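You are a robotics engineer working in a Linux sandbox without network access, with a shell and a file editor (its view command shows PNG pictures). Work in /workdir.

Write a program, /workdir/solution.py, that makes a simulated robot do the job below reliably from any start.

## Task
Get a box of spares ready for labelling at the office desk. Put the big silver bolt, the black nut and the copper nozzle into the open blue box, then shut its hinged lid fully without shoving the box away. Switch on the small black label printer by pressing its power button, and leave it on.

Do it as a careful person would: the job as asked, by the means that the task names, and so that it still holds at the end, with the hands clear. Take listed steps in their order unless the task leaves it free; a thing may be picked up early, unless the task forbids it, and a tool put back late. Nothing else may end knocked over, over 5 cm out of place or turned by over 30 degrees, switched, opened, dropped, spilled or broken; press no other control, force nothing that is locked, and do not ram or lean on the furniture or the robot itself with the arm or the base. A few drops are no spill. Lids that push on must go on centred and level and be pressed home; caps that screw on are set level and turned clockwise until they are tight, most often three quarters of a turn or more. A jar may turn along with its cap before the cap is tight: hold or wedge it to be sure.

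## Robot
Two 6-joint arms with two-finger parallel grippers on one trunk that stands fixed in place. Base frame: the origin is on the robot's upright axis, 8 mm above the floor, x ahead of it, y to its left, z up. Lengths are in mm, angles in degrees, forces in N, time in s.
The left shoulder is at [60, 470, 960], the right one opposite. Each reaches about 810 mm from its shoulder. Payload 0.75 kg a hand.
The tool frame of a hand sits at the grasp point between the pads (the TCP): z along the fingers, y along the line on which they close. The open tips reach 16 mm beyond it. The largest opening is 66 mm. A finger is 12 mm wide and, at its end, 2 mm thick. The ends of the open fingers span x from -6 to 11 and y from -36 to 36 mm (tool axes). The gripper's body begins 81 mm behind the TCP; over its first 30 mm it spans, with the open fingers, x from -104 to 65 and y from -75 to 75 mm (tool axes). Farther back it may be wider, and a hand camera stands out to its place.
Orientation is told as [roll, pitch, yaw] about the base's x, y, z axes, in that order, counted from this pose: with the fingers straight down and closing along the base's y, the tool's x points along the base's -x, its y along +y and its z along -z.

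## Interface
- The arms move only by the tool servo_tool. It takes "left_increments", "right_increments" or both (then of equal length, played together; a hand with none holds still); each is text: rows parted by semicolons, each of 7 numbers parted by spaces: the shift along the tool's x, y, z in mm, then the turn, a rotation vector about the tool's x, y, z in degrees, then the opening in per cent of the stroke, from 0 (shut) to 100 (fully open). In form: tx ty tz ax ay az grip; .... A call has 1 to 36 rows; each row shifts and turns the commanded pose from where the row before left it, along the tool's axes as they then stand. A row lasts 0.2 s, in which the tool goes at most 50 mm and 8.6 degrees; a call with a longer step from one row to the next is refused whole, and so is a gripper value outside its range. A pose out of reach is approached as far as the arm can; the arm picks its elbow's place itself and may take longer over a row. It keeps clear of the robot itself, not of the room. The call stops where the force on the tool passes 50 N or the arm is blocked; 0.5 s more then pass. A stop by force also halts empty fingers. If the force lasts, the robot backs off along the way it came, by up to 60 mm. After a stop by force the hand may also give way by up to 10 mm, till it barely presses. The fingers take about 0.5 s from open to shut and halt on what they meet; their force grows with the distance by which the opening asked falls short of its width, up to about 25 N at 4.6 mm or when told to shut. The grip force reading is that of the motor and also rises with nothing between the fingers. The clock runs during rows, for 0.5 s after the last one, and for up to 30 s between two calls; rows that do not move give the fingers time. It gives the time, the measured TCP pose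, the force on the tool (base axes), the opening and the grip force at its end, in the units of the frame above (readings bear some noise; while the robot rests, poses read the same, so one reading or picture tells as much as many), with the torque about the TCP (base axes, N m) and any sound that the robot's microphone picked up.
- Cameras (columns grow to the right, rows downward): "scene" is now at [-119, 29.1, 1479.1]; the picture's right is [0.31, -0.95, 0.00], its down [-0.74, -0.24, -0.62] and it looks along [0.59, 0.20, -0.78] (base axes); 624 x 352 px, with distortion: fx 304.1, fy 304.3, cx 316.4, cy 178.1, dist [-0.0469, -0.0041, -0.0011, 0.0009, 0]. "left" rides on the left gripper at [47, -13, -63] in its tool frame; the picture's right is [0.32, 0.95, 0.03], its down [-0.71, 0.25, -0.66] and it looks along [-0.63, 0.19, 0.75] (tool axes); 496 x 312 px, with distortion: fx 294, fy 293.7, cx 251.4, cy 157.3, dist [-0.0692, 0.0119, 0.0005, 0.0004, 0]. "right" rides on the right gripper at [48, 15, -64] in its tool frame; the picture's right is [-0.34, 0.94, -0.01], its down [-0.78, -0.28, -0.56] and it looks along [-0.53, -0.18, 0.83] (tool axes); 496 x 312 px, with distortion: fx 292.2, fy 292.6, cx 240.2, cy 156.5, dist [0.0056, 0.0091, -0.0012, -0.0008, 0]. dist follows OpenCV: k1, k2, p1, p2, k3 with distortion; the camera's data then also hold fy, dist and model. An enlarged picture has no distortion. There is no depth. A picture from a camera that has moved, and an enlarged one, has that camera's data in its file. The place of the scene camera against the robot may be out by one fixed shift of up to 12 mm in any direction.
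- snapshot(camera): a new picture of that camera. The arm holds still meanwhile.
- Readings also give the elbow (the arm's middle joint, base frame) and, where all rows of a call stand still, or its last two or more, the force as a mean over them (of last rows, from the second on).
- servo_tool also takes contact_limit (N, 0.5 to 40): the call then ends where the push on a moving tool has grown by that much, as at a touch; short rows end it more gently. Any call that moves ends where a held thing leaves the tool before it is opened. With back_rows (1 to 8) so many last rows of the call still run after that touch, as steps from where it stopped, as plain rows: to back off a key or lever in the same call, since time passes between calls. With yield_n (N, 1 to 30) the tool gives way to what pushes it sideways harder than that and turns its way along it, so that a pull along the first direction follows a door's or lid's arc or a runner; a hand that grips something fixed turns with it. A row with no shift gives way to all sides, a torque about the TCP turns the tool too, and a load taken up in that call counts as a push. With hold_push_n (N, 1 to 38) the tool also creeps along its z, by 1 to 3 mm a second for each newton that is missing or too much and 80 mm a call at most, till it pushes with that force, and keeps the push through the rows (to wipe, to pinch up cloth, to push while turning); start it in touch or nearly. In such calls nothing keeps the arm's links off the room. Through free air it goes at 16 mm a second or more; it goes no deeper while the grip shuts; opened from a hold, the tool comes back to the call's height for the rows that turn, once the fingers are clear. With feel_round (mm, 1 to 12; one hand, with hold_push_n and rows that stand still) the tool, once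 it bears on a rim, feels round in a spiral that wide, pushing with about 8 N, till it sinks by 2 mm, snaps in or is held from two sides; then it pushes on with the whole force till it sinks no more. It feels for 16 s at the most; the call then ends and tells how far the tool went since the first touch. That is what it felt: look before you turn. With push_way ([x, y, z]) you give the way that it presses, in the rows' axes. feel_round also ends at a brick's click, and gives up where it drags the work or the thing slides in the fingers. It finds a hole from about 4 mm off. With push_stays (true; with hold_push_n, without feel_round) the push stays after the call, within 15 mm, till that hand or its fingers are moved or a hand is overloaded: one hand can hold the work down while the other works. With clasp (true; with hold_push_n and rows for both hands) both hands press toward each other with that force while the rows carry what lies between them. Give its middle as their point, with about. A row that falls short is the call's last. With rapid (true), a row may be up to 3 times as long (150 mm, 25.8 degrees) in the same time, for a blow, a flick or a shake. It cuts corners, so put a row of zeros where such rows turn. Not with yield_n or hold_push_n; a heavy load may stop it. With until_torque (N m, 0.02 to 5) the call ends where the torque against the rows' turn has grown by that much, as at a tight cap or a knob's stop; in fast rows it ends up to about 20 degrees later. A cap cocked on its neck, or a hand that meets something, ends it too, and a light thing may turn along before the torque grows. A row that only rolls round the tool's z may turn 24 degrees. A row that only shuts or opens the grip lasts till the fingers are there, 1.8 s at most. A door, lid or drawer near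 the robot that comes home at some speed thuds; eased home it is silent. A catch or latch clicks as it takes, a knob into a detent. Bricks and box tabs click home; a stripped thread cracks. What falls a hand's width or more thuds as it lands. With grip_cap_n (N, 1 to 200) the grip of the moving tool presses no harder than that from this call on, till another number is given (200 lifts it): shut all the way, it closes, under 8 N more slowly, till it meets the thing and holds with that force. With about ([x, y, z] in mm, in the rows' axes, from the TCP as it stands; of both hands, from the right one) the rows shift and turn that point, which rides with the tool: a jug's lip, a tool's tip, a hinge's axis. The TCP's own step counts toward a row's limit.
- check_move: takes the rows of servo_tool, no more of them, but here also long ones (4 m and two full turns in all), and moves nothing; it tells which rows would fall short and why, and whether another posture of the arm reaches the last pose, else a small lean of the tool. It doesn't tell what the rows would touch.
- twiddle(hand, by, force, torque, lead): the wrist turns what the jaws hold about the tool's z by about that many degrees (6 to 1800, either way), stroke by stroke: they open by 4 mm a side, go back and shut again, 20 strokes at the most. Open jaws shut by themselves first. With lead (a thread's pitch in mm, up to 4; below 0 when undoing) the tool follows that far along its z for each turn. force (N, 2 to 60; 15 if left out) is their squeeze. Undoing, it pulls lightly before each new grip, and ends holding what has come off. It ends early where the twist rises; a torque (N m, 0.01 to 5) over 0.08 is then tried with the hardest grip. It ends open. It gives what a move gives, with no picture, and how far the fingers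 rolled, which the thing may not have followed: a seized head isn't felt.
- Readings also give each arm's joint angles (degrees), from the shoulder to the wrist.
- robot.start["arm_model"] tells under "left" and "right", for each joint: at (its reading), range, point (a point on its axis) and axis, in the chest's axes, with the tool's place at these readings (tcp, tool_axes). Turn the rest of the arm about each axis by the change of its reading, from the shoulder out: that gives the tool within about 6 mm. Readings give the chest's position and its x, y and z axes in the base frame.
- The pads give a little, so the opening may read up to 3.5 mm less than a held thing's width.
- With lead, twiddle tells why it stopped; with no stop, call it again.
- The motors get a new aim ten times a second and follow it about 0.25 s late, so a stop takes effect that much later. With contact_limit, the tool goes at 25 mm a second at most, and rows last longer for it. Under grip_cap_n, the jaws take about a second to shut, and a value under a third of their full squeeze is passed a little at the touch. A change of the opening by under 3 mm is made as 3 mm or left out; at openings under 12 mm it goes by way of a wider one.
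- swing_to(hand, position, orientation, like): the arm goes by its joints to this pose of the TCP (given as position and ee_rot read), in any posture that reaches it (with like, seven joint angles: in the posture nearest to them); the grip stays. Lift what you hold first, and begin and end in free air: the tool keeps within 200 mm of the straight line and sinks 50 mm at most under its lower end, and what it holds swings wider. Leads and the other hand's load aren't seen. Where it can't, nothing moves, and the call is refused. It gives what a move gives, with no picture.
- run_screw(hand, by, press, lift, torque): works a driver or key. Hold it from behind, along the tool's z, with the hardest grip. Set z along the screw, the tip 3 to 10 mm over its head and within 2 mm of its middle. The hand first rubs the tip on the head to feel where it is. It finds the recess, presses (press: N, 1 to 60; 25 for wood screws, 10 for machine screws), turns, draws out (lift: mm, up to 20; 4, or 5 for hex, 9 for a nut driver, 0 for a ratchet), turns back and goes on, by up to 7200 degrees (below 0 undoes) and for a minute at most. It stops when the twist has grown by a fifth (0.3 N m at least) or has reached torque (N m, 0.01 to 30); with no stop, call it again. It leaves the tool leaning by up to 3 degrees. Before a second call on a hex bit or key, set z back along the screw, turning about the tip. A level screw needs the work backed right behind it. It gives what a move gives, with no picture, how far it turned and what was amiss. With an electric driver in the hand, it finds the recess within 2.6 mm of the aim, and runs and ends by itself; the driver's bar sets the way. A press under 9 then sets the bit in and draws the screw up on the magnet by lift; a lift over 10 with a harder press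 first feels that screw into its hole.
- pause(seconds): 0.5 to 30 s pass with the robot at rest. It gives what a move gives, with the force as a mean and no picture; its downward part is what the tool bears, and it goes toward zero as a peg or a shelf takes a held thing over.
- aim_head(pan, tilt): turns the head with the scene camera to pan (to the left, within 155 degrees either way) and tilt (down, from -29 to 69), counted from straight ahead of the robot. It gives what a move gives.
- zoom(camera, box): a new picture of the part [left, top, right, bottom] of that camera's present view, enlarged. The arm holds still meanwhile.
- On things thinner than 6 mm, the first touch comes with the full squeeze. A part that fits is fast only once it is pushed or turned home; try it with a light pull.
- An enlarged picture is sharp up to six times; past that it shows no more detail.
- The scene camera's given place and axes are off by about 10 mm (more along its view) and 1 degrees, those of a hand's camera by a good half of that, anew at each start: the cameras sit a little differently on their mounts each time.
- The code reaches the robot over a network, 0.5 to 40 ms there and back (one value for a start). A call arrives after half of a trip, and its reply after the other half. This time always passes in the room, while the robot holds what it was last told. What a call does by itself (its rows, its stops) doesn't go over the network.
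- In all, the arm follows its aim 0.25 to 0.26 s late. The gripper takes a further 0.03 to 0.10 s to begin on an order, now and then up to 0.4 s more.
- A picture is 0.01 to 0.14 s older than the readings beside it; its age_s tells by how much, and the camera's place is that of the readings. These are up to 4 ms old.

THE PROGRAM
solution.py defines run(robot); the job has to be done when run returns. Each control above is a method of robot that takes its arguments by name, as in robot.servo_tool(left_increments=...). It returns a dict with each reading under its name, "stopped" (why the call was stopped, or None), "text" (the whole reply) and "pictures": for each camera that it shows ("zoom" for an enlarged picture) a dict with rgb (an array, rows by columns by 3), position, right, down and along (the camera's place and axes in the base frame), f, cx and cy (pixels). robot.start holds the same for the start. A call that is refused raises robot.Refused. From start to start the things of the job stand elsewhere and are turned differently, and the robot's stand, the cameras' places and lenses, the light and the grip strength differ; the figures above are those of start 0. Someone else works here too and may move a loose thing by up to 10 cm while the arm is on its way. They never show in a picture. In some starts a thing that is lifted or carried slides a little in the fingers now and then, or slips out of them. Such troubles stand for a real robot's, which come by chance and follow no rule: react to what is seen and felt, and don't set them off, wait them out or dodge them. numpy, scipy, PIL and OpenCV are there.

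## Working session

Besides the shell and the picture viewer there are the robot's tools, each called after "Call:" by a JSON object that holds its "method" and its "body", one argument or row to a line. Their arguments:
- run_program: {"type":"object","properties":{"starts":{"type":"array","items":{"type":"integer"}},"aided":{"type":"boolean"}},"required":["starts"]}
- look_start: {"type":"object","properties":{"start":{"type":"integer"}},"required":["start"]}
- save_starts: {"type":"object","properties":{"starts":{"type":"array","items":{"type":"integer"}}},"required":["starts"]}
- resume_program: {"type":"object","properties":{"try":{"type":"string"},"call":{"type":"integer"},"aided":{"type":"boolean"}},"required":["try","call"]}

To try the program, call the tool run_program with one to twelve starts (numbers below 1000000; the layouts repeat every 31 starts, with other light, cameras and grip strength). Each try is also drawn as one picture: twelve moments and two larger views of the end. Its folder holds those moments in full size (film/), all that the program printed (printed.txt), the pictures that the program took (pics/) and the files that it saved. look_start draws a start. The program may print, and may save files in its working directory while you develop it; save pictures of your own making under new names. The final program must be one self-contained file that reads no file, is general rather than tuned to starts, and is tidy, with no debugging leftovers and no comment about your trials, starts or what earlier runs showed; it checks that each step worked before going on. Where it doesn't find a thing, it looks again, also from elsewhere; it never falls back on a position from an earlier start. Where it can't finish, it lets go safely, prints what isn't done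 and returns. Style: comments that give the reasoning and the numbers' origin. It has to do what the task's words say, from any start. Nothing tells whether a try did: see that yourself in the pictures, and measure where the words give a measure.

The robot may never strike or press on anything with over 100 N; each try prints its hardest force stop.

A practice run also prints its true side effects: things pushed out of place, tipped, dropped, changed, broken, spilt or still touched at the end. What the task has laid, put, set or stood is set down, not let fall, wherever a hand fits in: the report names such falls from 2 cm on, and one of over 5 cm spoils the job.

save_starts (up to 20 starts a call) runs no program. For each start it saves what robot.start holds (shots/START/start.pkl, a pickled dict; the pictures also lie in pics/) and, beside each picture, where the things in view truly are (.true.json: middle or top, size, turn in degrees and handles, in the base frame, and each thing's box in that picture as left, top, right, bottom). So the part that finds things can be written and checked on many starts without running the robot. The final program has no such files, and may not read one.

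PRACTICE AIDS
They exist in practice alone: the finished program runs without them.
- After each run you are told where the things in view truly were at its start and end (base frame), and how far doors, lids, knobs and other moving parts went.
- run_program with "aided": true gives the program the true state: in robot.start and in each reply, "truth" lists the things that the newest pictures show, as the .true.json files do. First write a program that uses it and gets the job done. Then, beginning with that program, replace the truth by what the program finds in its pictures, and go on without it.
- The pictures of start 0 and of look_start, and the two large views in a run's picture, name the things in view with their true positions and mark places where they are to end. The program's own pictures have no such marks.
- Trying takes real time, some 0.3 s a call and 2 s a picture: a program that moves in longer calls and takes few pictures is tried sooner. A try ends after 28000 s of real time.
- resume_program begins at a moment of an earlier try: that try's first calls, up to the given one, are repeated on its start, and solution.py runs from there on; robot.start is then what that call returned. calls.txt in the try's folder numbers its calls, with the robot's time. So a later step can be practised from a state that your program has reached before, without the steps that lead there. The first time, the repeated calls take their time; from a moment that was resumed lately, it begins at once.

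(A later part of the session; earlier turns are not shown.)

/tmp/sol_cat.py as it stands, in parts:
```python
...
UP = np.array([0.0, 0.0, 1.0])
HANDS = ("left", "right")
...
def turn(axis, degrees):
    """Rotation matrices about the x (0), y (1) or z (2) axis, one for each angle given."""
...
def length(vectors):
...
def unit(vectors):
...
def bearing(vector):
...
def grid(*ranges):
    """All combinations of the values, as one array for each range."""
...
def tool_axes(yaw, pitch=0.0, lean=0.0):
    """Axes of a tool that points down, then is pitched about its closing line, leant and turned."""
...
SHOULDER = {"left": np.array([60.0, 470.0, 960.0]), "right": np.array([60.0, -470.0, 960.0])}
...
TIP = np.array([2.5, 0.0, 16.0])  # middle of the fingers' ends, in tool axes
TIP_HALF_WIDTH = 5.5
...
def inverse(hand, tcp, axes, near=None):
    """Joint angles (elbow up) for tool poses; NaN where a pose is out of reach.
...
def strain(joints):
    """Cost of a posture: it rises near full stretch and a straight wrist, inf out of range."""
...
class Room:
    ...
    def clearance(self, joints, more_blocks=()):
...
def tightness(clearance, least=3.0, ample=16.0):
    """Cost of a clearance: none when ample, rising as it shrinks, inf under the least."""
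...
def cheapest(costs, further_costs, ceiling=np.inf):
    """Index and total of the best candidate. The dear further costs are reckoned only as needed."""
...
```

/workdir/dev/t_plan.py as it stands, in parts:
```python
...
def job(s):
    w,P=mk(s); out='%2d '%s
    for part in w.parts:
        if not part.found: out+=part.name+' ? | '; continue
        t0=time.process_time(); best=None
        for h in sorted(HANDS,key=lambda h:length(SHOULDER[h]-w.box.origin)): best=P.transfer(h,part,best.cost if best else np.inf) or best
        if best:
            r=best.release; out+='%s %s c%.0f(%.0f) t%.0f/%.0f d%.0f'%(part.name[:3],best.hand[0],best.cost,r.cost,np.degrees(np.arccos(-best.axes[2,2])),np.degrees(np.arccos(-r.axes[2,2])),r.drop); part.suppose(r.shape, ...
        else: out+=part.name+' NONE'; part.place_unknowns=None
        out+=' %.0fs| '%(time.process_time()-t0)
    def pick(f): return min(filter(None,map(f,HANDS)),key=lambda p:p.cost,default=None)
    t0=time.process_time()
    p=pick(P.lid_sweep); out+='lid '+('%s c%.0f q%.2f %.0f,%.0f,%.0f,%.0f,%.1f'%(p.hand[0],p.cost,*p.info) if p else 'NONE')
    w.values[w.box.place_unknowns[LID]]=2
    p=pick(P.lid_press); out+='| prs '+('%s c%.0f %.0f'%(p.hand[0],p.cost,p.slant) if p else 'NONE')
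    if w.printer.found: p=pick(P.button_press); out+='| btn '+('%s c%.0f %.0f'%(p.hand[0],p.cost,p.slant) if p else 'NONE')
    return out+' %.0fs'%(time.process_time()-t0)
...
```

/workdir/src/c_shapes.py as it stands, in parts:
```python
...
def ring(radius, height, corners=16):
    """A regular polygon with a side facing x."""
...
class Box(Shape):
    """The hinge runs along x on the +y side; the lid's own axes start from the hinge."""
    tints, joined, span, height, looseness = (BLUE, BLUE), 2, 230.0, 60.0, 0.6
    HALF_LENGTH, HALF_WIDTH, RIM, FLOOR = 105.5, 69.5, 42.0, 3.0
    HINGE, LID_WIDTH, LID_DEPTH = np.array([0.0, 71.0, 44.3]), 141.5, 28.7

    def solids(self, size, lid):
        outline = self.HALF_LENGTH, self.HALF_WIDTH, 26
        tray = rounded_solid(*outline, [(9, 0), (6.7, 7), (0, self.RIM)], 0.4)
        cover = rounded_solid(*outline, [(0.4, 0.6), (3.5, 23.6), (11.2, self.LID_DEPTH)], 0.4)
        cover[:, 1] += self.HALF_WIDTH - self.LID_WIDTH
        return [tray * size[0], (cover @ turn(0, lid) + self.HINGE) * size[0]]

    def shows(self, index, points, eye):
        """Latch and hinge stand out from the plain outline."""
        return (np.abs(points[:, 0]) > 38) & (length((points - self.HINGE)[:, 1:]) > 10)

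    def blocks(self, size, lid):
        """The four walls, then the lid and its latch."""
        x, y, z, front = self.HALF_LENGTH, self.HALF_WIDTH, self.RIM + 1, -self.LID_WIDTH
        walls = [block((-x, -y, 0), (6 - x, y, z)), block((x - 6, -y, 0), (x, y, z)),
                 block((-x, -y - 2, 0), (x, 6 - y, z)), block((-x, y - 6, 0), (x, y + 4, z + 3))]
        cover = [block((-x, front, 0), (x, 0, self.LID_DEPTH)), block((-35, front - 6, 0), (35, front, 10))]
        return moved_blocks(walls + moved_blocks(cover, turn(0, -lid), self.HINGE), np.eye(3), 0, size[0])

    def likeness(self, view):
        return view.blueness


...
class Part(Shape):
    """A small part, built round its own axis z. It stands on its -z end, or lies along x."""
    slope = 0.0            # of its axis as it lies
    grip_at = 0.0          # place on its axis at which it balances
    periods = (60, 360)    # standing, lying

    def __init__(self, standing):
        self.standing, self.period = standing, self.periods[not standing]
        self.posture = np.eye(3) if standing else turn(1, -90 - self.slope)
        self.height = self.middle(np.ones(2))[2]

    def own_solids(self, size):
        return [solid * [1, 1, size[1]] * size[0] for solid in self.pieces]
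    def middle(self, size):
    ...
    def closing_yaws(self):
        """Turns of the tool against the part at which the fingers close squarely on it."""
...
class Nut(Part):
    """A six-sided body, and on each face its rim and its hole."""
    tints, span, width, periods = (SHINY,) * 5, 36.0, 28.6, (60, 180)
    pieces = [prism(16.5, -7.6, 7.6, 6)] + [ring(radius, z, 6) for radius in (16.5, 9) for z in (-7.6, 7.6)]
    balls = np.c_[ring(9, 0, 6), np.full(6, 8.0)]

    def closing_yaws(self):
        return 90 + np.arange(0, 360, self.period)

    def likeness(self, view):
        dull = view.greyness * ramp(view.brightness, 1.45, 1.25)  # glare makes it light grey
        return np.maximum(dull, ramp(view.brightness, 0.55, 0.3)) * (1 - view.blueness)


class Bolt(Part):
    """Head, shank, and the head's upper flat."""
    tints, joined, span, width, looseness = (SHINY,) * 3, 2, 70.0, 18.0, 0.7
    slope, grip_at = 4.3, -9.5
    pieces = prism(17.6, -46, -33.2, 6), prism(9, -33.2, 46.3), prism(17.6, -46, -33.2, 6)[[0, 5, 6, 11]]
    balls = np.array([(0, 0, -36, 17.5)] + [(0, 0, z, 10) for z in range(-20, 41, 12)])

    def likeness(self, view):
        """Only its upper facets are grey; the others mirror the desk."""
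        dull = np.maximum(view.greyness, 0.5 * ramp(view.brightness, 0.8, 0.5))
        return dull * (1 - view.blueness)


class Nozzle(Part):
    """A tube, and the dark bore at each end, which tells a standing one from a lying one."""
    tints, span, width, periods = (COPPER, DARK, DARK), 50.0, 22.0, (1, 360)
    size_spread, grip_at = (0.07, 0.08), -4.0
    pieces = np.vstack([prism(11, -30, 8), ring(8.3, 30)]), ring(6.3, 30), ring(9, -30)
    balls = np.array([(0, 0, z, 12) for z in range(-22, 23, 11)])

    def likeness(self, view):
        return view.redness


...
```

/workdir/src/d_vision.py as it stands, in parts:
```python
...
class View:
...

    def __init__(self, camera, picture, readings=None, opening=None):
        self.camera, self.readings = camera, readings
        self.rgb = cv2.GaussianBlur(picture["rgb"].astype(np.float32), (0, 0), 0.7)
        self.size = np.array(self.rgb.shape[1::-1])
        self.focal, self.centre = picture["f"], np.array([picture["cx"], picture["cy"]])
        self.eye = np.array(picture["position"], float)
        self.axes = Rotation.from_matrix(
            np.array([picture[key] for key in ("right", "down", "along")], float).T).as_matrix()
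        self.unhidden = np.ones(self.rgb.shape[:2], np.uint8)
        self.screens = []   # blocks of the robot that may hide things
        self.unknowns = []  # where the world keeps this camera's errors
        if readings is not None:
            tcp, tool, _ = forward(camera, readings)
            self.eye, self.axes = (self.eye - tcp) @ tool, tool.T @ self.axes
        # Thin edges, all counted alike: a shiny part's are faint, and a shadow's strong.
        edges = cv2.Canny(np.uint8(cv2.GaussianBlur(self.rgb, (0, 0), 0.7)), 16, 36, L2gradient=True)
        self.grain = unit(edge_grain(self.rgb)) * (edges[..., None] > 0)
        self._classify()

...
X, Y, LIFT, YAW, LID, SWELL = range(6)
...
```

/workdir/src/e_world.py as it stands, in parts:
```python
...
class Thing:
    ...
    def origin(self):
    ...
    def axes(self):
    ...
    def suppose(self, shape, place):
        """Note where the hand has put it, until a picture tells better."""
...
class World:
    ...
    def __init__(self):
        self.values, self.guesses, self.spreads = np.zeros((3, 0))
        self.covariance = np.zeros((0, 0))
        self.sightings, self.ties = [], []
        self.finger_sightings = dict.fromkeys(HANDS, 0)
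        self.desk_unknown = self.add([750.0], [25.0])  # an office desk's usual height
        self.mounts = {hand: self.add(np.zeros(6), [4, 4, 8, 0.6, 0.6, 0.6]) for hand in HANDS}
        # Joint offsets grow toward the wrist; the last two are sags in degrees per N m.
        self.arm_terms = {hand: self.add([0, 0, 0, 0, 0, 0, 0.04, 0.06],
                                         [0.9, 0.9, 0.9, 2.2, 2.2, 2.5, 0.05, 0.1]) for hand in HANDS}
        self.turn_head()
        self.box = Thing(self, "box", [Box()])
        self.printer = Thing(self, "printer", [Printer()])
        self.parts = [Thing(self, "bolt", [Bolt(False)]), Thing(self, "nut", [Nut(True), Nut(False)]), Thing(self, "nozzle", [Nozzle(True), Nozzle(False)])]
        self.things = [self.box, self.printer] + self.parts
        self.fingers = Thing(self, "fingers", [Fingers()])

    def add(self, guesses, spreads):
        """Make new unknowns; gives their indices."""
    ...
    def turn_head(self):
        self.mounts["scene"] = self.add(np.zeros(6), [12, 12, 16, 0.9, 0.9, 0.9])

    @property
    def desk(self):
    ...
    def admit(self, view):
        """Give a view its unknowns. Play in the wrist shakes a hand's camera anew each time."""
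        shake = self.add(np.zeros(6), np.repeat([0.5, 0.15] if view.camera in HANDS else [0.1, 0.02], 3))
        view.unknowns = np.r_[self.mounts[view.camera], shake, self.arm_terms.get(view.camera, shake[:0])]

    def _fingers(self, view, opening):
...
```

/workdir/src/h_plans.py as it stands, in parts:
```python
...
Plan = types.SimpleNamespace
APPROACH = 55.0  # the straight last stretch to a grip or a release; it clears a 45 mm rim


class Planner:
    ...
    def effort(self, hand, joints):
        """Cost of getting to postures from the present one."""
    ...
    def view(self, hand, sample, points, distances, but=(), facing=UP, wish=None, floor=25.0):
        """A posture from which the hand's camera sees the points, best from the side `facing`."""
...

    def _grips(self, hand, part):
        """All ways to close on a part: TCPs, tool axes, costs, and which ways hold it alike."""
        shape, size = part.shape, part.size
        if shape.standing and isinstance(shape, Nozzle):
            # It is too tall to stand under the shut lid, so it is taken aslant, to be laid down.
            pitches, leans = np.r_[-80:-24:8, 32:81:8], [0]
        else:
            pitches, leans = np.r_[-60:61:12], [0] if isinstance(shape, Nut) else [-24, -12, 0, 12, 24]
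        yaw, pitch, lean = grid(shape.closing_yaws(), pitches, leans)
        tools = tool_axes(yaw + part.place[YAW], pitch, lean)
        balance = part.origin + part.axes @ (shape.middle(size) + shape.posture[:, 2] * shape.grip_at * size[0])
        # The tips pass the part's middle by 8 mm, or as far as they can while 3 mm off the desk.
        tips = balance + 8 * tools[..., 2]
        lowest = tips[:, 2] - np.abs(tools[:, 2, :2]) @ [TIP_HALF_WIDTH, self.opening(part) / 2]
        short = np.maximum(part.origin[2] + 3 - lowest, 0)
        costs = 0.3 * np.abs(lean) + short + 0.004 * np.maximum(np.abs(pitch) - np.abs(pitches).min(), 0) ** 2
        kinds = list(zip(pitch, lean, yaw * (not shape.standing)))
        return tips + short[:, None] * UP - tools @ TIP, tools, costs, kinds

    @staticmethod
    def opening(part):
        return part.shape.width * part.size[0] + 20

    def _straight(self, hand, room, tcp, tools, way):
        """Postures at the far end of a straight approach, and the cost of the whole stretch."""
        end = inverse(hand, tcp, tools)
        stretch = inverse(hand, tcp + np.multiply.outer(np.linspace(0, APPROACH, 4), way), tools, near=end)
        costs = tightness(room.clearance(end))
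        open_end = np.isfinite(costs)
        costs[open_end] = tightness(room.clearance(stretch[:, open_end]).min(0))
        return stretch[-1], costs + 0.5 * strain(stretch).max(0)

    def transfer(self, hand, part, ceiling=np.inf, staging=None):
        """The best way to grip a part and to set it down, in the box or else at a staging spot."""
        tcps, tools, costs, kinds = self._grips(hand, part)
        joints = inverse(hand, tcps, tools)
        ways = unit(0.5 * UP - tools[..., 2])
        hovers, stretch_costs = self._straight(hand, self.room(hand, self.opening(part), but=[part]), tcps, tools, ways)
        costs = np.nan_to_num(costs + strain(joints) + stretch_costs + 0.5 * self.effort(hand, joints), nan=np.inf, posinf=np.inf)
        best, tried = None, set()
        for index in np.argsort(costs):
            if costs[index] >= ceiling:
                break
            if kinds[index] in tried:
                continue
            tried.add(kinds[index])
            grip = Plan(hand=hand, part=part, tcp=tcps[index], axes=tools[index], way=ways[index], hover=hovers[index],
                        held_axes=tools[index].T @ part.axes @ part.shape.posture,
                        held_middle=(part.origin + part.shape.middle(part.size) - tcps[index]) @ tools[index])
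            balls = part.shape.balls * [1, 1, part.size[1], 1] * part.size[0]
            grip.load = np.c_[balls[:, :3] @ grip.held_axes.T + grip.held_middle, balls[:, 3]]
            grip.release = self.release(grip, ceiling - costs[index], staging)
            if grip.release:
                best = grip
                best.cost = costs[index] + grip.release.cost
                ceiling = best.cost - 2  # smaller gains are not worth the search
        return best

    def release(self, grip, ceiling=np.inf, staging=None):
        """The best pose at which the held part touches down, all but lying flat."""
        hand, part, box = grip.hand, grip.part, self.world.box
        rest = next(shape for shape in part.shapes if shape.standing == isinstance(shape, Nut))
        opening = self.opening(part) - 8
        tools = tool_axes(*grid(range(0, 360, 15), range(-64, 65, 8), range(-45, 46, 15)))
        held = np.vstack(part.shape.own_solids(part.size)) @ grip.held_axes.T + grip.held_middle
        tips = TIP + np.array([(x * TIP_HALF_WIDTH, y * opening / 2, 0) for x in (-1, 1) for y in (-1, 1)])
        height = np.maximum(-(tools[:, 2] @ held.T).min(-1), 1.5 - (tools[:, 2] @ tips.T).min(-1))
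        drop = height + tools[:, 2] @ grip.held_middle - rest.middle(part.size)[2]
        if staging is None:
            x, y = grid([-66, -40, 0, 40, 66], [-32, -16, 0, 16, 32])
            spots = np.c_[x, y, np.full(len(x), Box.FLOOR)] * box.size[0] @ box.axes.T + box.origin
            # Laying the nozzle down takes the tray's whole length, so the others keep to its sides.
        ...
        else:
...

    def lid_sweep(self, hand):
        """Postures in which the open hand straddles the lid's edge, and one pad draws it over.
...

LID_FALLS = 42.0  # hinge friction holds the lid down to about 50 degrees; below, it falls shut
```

View /workdir/dev/m.png

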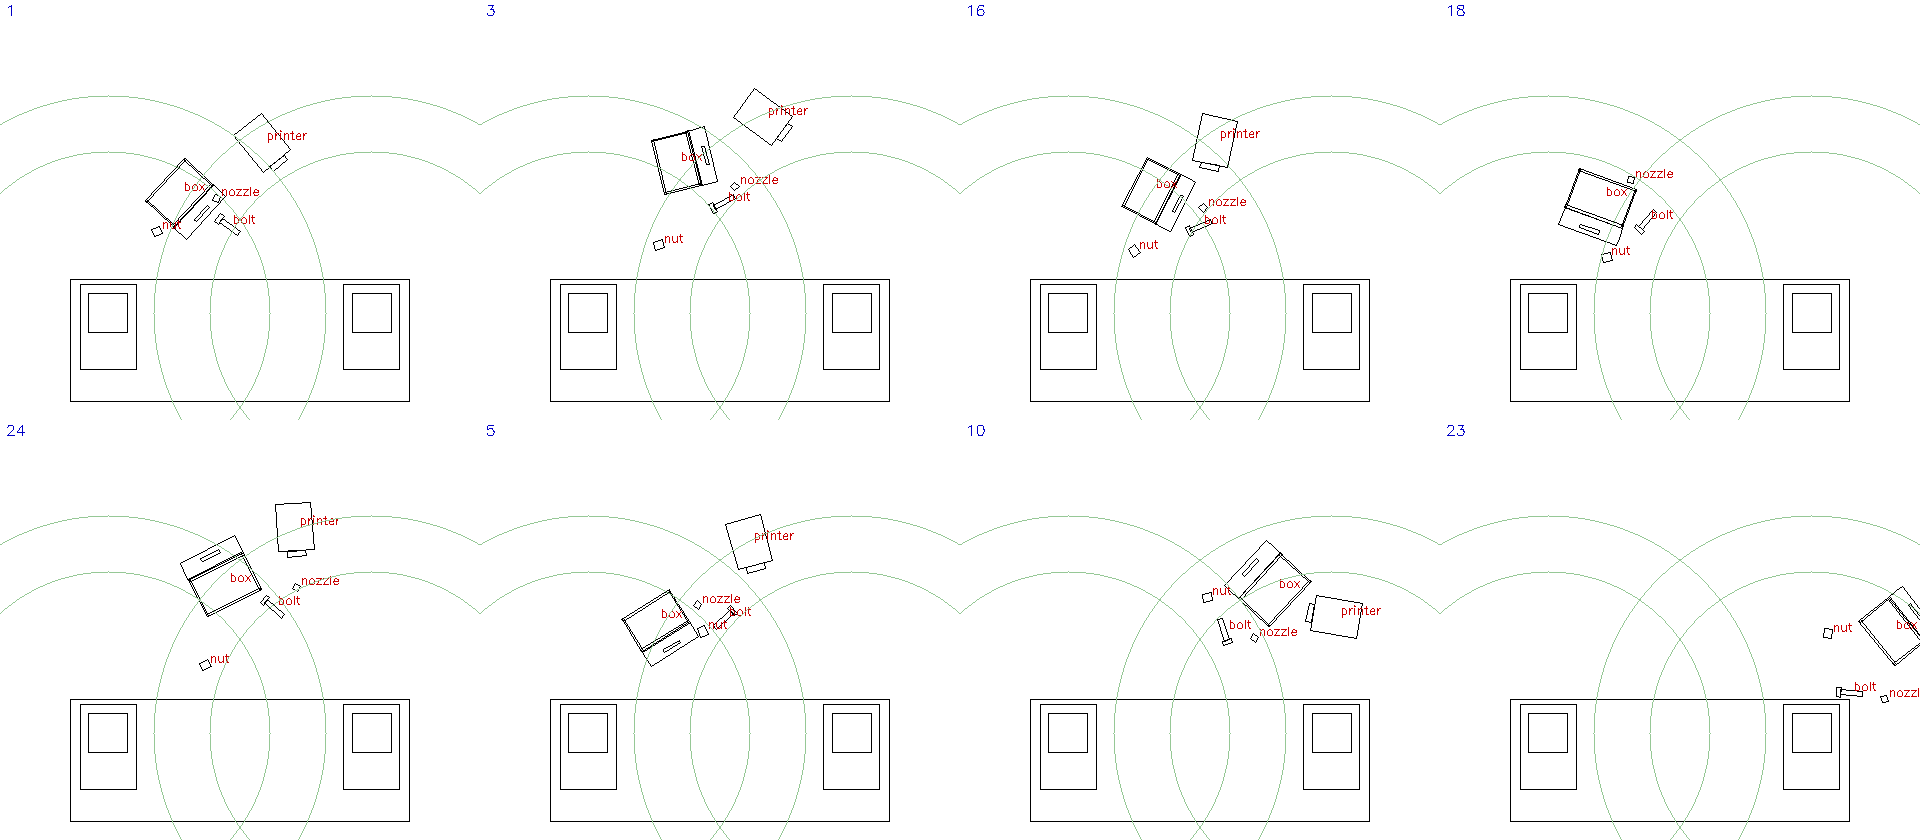

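```bash
cd /workdir; python - <<'E'
import re
def sub(f,a,b,n=1):
    s=open(f).read(); assert s.count(a)>=1,(f,a); open(f,'w').write(s.replace(a,b) if n==0 else s.replace(a,b,n))
# shapes: grip places and skews
f='src/c_shapes.py'
sub(f,'''    grip_at = 0.0          # place on its axis at which it balances
''','''    grip_places = (0.0,)   # on its axis; it balances at the first
    leans = (-24, -12, 0, 12, 24)  # of the fingers' closing line against the desk
''')
sub(f,'''    balls = np.c_[ring(9, 0, 6), np.full(6, 8.0)]
''','''    balls, leans = np.c_[ring(9, 0, 6), np.full(6, 8.0)], (-10, 0, 10)
''')
sub(f,"slope, grip_at = 4.3, -9.5","slope, grip_places = 4.3, (-9.5, 6.0, 22.0)")
sub(f,"size_spread, grip_at = (0.07, 0.08), -4.0","size_spread, grip_places = (0.07, 0.08), (0.0, 9.0)")
sub(f,'''    HINGE, LID_WIDTH, LID_DEPTH = np.array([0.0, 71.0, 44.3]), 141.5, 28.7
''','''    HINGE, LID_WIDTH, LID_DEPTH = np.array([0.0, 71.0, 44.3]), 141.5, 28.7
    HEADROOM = 99.0  # from the floor to the shut lid
''')
f='src/d_vision.py'
sub(f,"readings=None, opening=None):","readings=None):")
f='src/e_world.py'
sub(f,'''        self.mounts["scene"] = self.add(np.zeros(6), [12, 12, 16, 0.9, 0.9, 0.9])
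''','''        """Part of the head camera's error is fixed to the trunk, and so changes with each turn."""
        self.head_play = self.add(np.zeros(6), np.repeat([4, 0.3], 3))
''')
sub(f,'''        # Joint offsets grow''','''        self.mounts["scene"] = self.add(np.zeros(6), [11, 11, 15, 0.85, 0.85, 0.85])
        # Joint offsets grow''')
sub(f,'''        shake = self.add(np.zeros(6), np.repeat([0.5, 0.15] if view.camera in HANDS else [0.1, 0.02], 3))
        view.unknowns = np.r_[self.mounts[view.camera], shake, self.arm_terms.get(view.camera, shake[:0])]
''','''        if view.camera in HANDS:
            play = self.add(np.zeros(6), np.repeat([0.5, 0.15], 3))
            view.unknowns = np.r_[self.mounts[view.camera], play, self.arm_terms[view.camera]]
        else:
            view.unknowns = np.r_[self.mounts[view.camera], self.head_play]
''')
f='src/h_plans.py'
s=open(f).read()
a=s.index('    def _grips('); b=s.index('    def lid_sweep(')
new='''    @staticmethod
    def opening(part):
        return part.shape.width * part.size[0] + 20

    def _straight(self, hand, room, tcp, tools, way):
        """Postures at the far end of a straight approach, and the cost of the whole stretch."""
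        end = inverse(hand, tcp, tools)
        stretch = inverse(hand, tcp + np.multiply.outer(np.linspace(0, APPROACH, 4), way), tools, near=end)
        costs = tightness(room.clearance(end))
        open_end = np.isfinite(costs)
        costs[open_end] = tightness(room.clearance(stretch[:, open_end]).min(0))
        return stretch[-1], costs + 0.5 * strain(stretch).max(0)

    def grips(self, hand, part):
        """The ways to close on a part, cheapest first; of those that hold it alike, only one."""
        shape, size, opening = part.shape, part.size, self.opening(part)
        # Fingers that close a little askew turn the part till it lies square between them.
        upright_tube = shape.period == 1
        yaw, skew, pitch, lean, along, climb = grid(
            shape.closing_yaws(), [0] if upright_tube else [-16, 0, 16], range(-80, 81, 10),
            [-10, 0, 10] if upright_tube else shape.leans, shape.grip_places, [0.5, 0])
        tools = tool_axes(part.place[YAW] + yaw + skew, pitch, lean)
        offsets = np.outer(along * size[0], shape.posture[:, 2])
        middles = part.origin + (shape.middle(size) + offsets) @ part.axes.T
        # The tips pass the part's middle by 8 mm, or as far as they can while 3 mm off the desk.
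        tips = middles + 8 * tools[..., 2]
        lowest = tips[:, 2] - np.abs(tools[:, 2, :2]) @ [TIP_HALF_WIDTH, opening / 2]
        short = np.maximum(part.origin[2] + 3 - lowest, 0)
        tcps = tips + short[:, None] * UP - tools @ TIP
        joints = inverse(hand, tcps, tools)
        costs = (0.003 * pitch ** 2 + np.abs(lean) * (1.2 if shape.standing else 0.3) + 0.6 * np.abs(skew) + short
                 + 0.03 * (along - shape.grip_places[0]) ** 2 - climb + strain(joints) + 0.5 * self.effort(hand, joints))
        keep = np.flatnonzero(np.isfinite(costs))
        ways = unit(climb[:, None] * UP - tools[..., 2])
        room = self.room(hand, opening, but=[part], floor=self.world.desk - 20)
        joints[keep], stretch_costs = self._straight(hand, room, tcps[keep], tools[keep], ways[keep])
        costs[keep] += stretch_costs
        balls, given = shape.balls * [1, 1, size[1], 1] * size[0], set()
        for k in keep[np.argsort(costs[keep])]:
            kind = yaw[k] * (not shape.standing), pitch[k], lean[k] * (not shape.standing), along[k]
            if np.isfinite(costs[k]) and kind not in given and len(given) < 30:
                given.add(kind)
                square = tool_axes(yaw[k], *kind[1:3])
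                held_axes = square.T @ shape.posture
                held_middle = (middles[k] - tcps[k]) @ tools[k] - offsets[k] @ square
                yield Plan(hand=hand, part=part, tcp=tcps[k], axes=tools[k], way=ways[k], hover=joints[k],
                           cost=costs[k], held_axes=held_axes, held_middle=held_middle,
                           load=np.c_[balls[:, :3] @ held_axes.T + held_middle, balls[:, 3]])

    def in_box(self, part):
        """Where and which way up a part may be set down in the tray."""
        box = self.world.box
        x, y = grid([-66, -40, 0, 40, 66], [-32, -16, 0, 16, 32])
        spots = np.c_[x, y, np.full(len(x), Box.FLOOR)] * box.size[0] @ box.axes.T + box.origin
        shape = next(shape for shape in part.shapes if 2 * shape.middle(part.size)[2] < Box.HEADROOM * box.size[0])
        # The earlier parts keep to the tray's sides, to leave room for the last.
        return Plan(spots=spots, costs=0.15 * (32 - np.abs(y)) * (part is not self.world.parts[-1]), shape=shape)

    def transfer(self, hands, part, target, ceiling=np.inf):
        """The best way to grip a part so that it can be set down at the target."""
        best = None
        for hand in hands:
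            for grip in self.grips(hand, part):
                if grip.cost >= ceiling:
                    break
                grip.release = self.release(grip, target, ceiling - grip.cost)
                if grip.release:
                    best, ceiling = grip, grip.cost + grip.release.cost - 2  # less is not worth the search
        return best

    def release(self, grip, target, ceiling=np.inf):
        """The best pose at which the held part touches down, upright or all but lying flat."""
        hand, part, rest = grip.hand, grip.part, target.shape
        opening = self.opening(part) - 8
        tools = tool_axes(*grid(range(0, 360, 15), range(-70, 71, 10), range(-48, 49, 12)))
        held = np.vstack(rest.own_solids(part.size)) @ grip.held_axes.T + grip.held_middle
        tips = TIP + np.array([(x * TIP_HALF_WIDTH, y * opening / 2, 0) for x in (-1, 1) for y in (-1, 1)])
        height = np.maximum(-(tools[:, 2] @ held.T).min(-1), 1.5 - (tools[:, 2] @ tips.T).min(-1))
        drop = height + tools[:, 2] @ grip.held_middle - rest.middle(part.size)[2]
        steady = (tools[:, 2] @ grip.held_axes[:, 2] > 0.995) | (rest.period > 1)
        turns, places = np.int64(grid(np.flatnonzero(steady & (drop < 14)), range(len(target.spots))))
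        tools, drop = tools[turns], drop[turns]
        tcps = target.spots[places] - tools @ grip.held_middle * [1, 1, 0] + height[turns, None] * UP
        joints = inverse(hand, tcps, tools)
        ways = unit(2 * UP - tools[..., 2])
        room = self.room(hand, opening, but=[part], load=grip.load)
        costs = 0.1 * drop ** 2 + target.costs[places] + strain(joints) + 0.02 * length(joints - grip.hover)
        best, cost = cheapest(costs, lambda some: self._straight(hand, room, tcps[some], tools[some], ways[some])[1], ceiling)
        if best is None:
            return None
        own = tools[best] @ grip.held_axes
        yaw = bearing(own[:, 0] if rest.standing else -own[:, 2])
        return Plan(tcp=tcps[best], axes=tools[best], way=ways[best], opening=opening, cost=cost, drop=drop[best],
                    hover=inverse(hand, tcps[best] + APPROACH * ways[best], tools[best], near=joints[best]),
                    place=np.r_[target.spots[places[best]] - self.world.desk * UP, yaw, 0])

'''
s=s[:a]+new+s[b:]
s=s.replace('''

LID_FALLS = 42.0  # hinge friction holds the lid down to about 50 degrees; below, it falls shut
''','')
s=s.replace("it clears a 45 mm rim\n","it clears a 45 mm rim\nLID_FALLS = 42.0  # hinge friction holds the lid down to about 50 degrees; below, it falls shut\n")
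open(f,'w').write(s)
f='dev/t_plan.py'
sub(f,"for h in sorted(HANDS,key=lambda h:length(SHOULDER[h]-w.box.origin)): best=P.transfer(h,part,best.cost if best else np.inf) or best","tg=P.in_box(part); best=P.transfer(sorted(HANDS,key=lambda h:length(SHOULDER[h]-w.box.origin)),part,tg)")
sub(f,"part.suppose(r.shape,r.place)","part.suppose(tg.shape,r.place)")
sub(f,"    def pick(f)","    if not os.environ.get('ALL'): return out\n    def pick(f)")
E
cd dev; time python t_plan.py
```

```text
 0 bol l c2(4) t0/12 d2 0s| nut l c5(13) t0/32 d7 1s| noz l c9(12) t40/40 d0 0s| 
 1 bol l c2(5) t10/10 d-0 0s| nut l c6(5) t0/20 d5 0s| nozzle NONE 0s| 
 2 bol l c1(4) t0/12 d2 0s| nut l c5(4) t0/10 d3 0s| noz l c4(4) t10/10 d0 1s| 
 3 bol l c5(8) t30/31 d6 0s| nut l c5(21) t0/26 d7 4s| noz l c13(18) t50/50 d0 0s| 
 4 bol r c1(3) t0/0 d0 0s| nut r c5(4) t0/20 d5 0s| noz r c2(1) t20/20 d0 0s| 
 5 bol l c11(7) t32/32 d2 0s| nut l c32(3) t31/20 d3 0s| noz l c8(7) t30/30 d0 0s| 
 6 bol l c1(3) t0/0 d0 0s| nut l c5(4) t0/23 d5 0s| noz l c3(2) t20/20 d0 0s| 
 7 bol l c2(4) t0/0 d0 0s| nut l c5(5) t0/10 d3 0s| noz l c7(12) t30/30 d0 1s| 
 8 bol l c1(4) t0/24 d2 0s| nut l c4(10) t0/0 d0 1s| noz l c5(2) t20/20 d0 0s| 
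 9 bol l c29(11) t40/32 d8 1s| nut l c14(8) t40/20 d5 0s| noz l c14(17) t40/40 d0 0s| 
10 bol r c1(3) t0/12 d2 0s| nut r c22(5) t30/20 d3 0s| noz r c1(2) t0/0 d0 1s| 
11 bol l c3(9) t20/31 d3 0s| nut l c4(16) t0/23 d5 1s| noz l c7(5) t30/30 d0 0s| 
12 bol r c2(9) t0/24 d2 1s| nut r c8(16) t20/23 d3 1s| noz r c1(9) t0/0 d0 1s| 
13 bol l c2(19) t10/20 d7 3s| nut l c6(34) t10/20 d7 6s| noz l c13(26) t40/40 d0 0s| 
14 bol l c2(7) t10/10 d0 1s| nut l c5(14) t0/31 d8 2s| noz l c7(15) t30/30 d0 1s| 
15 bol l c2(4) t10/10 d0 0s| nut l c10(5) t30/20 d3 0s| noz l c2(11) t10/10 d0 0s| 
16 bol l c6(4) t12/0 d2 0s| nut l c5(6) t0/10 d3 0s| noz l c9(13) t30/30 d0 1s| 
17 bol r c2(5) t0/12 d2 0s| nut r c9(8) t30/20 d3 0s| noz r c7(10) t30/30 d0 0s| 
18 bol l c1(4) t0/0 d0 0s| nut l c24(5) t10/23 d4 0s| noz l c13(1) t0/0 d0 0s| 
19 bol l c1(4) t0/0 d0 0s| nut l c4(5) t0/16 d4 0s| noz l c1(3) t10/10 d0 0s| 
20 bol l c2(7) t0/24 d2 0s| nut l c4(15) t0/16 d4 1s| noz l c9(2) t40/40 d-0 0s| 
21 bol l c1(4) t0/0 d0 0s| nut l c6(5) t0/23 d5 0s| noz l c9(10) t40/40 d0 0s| 
22 bol l c9(5) t23/23 d2 0s| nut l c5(5) t0/16 d4 0s| noz l c1(3) t10/10 d0 1s| 
23 bol r c43(4) t20/23 d2 0s| nut r c4(9) t0/10 d3 1s| noz r c1(2) t0/0 d0 0s| 
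24 bolt NONE 1s| nut l c5(13) t0/23 d5 1s| noz r c9(22) t40/40 d0 0s| 
25 bol l c1(3) t0/0 d0 0s| nut l c4(6) t0/20 d5 1s| noz l c2(12) t10/10 d0 1s| 
26 bol l c9(4) t16/10 d2 0s| nut l c9(4) t30/20 d3 0s| noz l c3(3) t20/20 d0 0s| 
27 bol l c1(7) t0/24 d2 0s| nut l c4(8) t0/12 d3 0s| noz l c5(3) t20/20 d0 1s| 
28 bol l c7(6) t30/30 d0 1s| nut l c5(10) t0/20 d5 1s| noz l c9(13) t30/30 d0 0s| 
29 bol l c1(4) t0/24 d2 0s| nut l c5(5) t0/10 d3 0s| noz l c29(4) t40/40 d0 0s| 
30 bol l c2(3) t0/12 d2 0s| nut l c5(4) t0/12 d3 0s| noz l c4(1) t30/30 d0 0s| 
real	0m27.359s
user	0m52.399s
sys	0m0.790s
```

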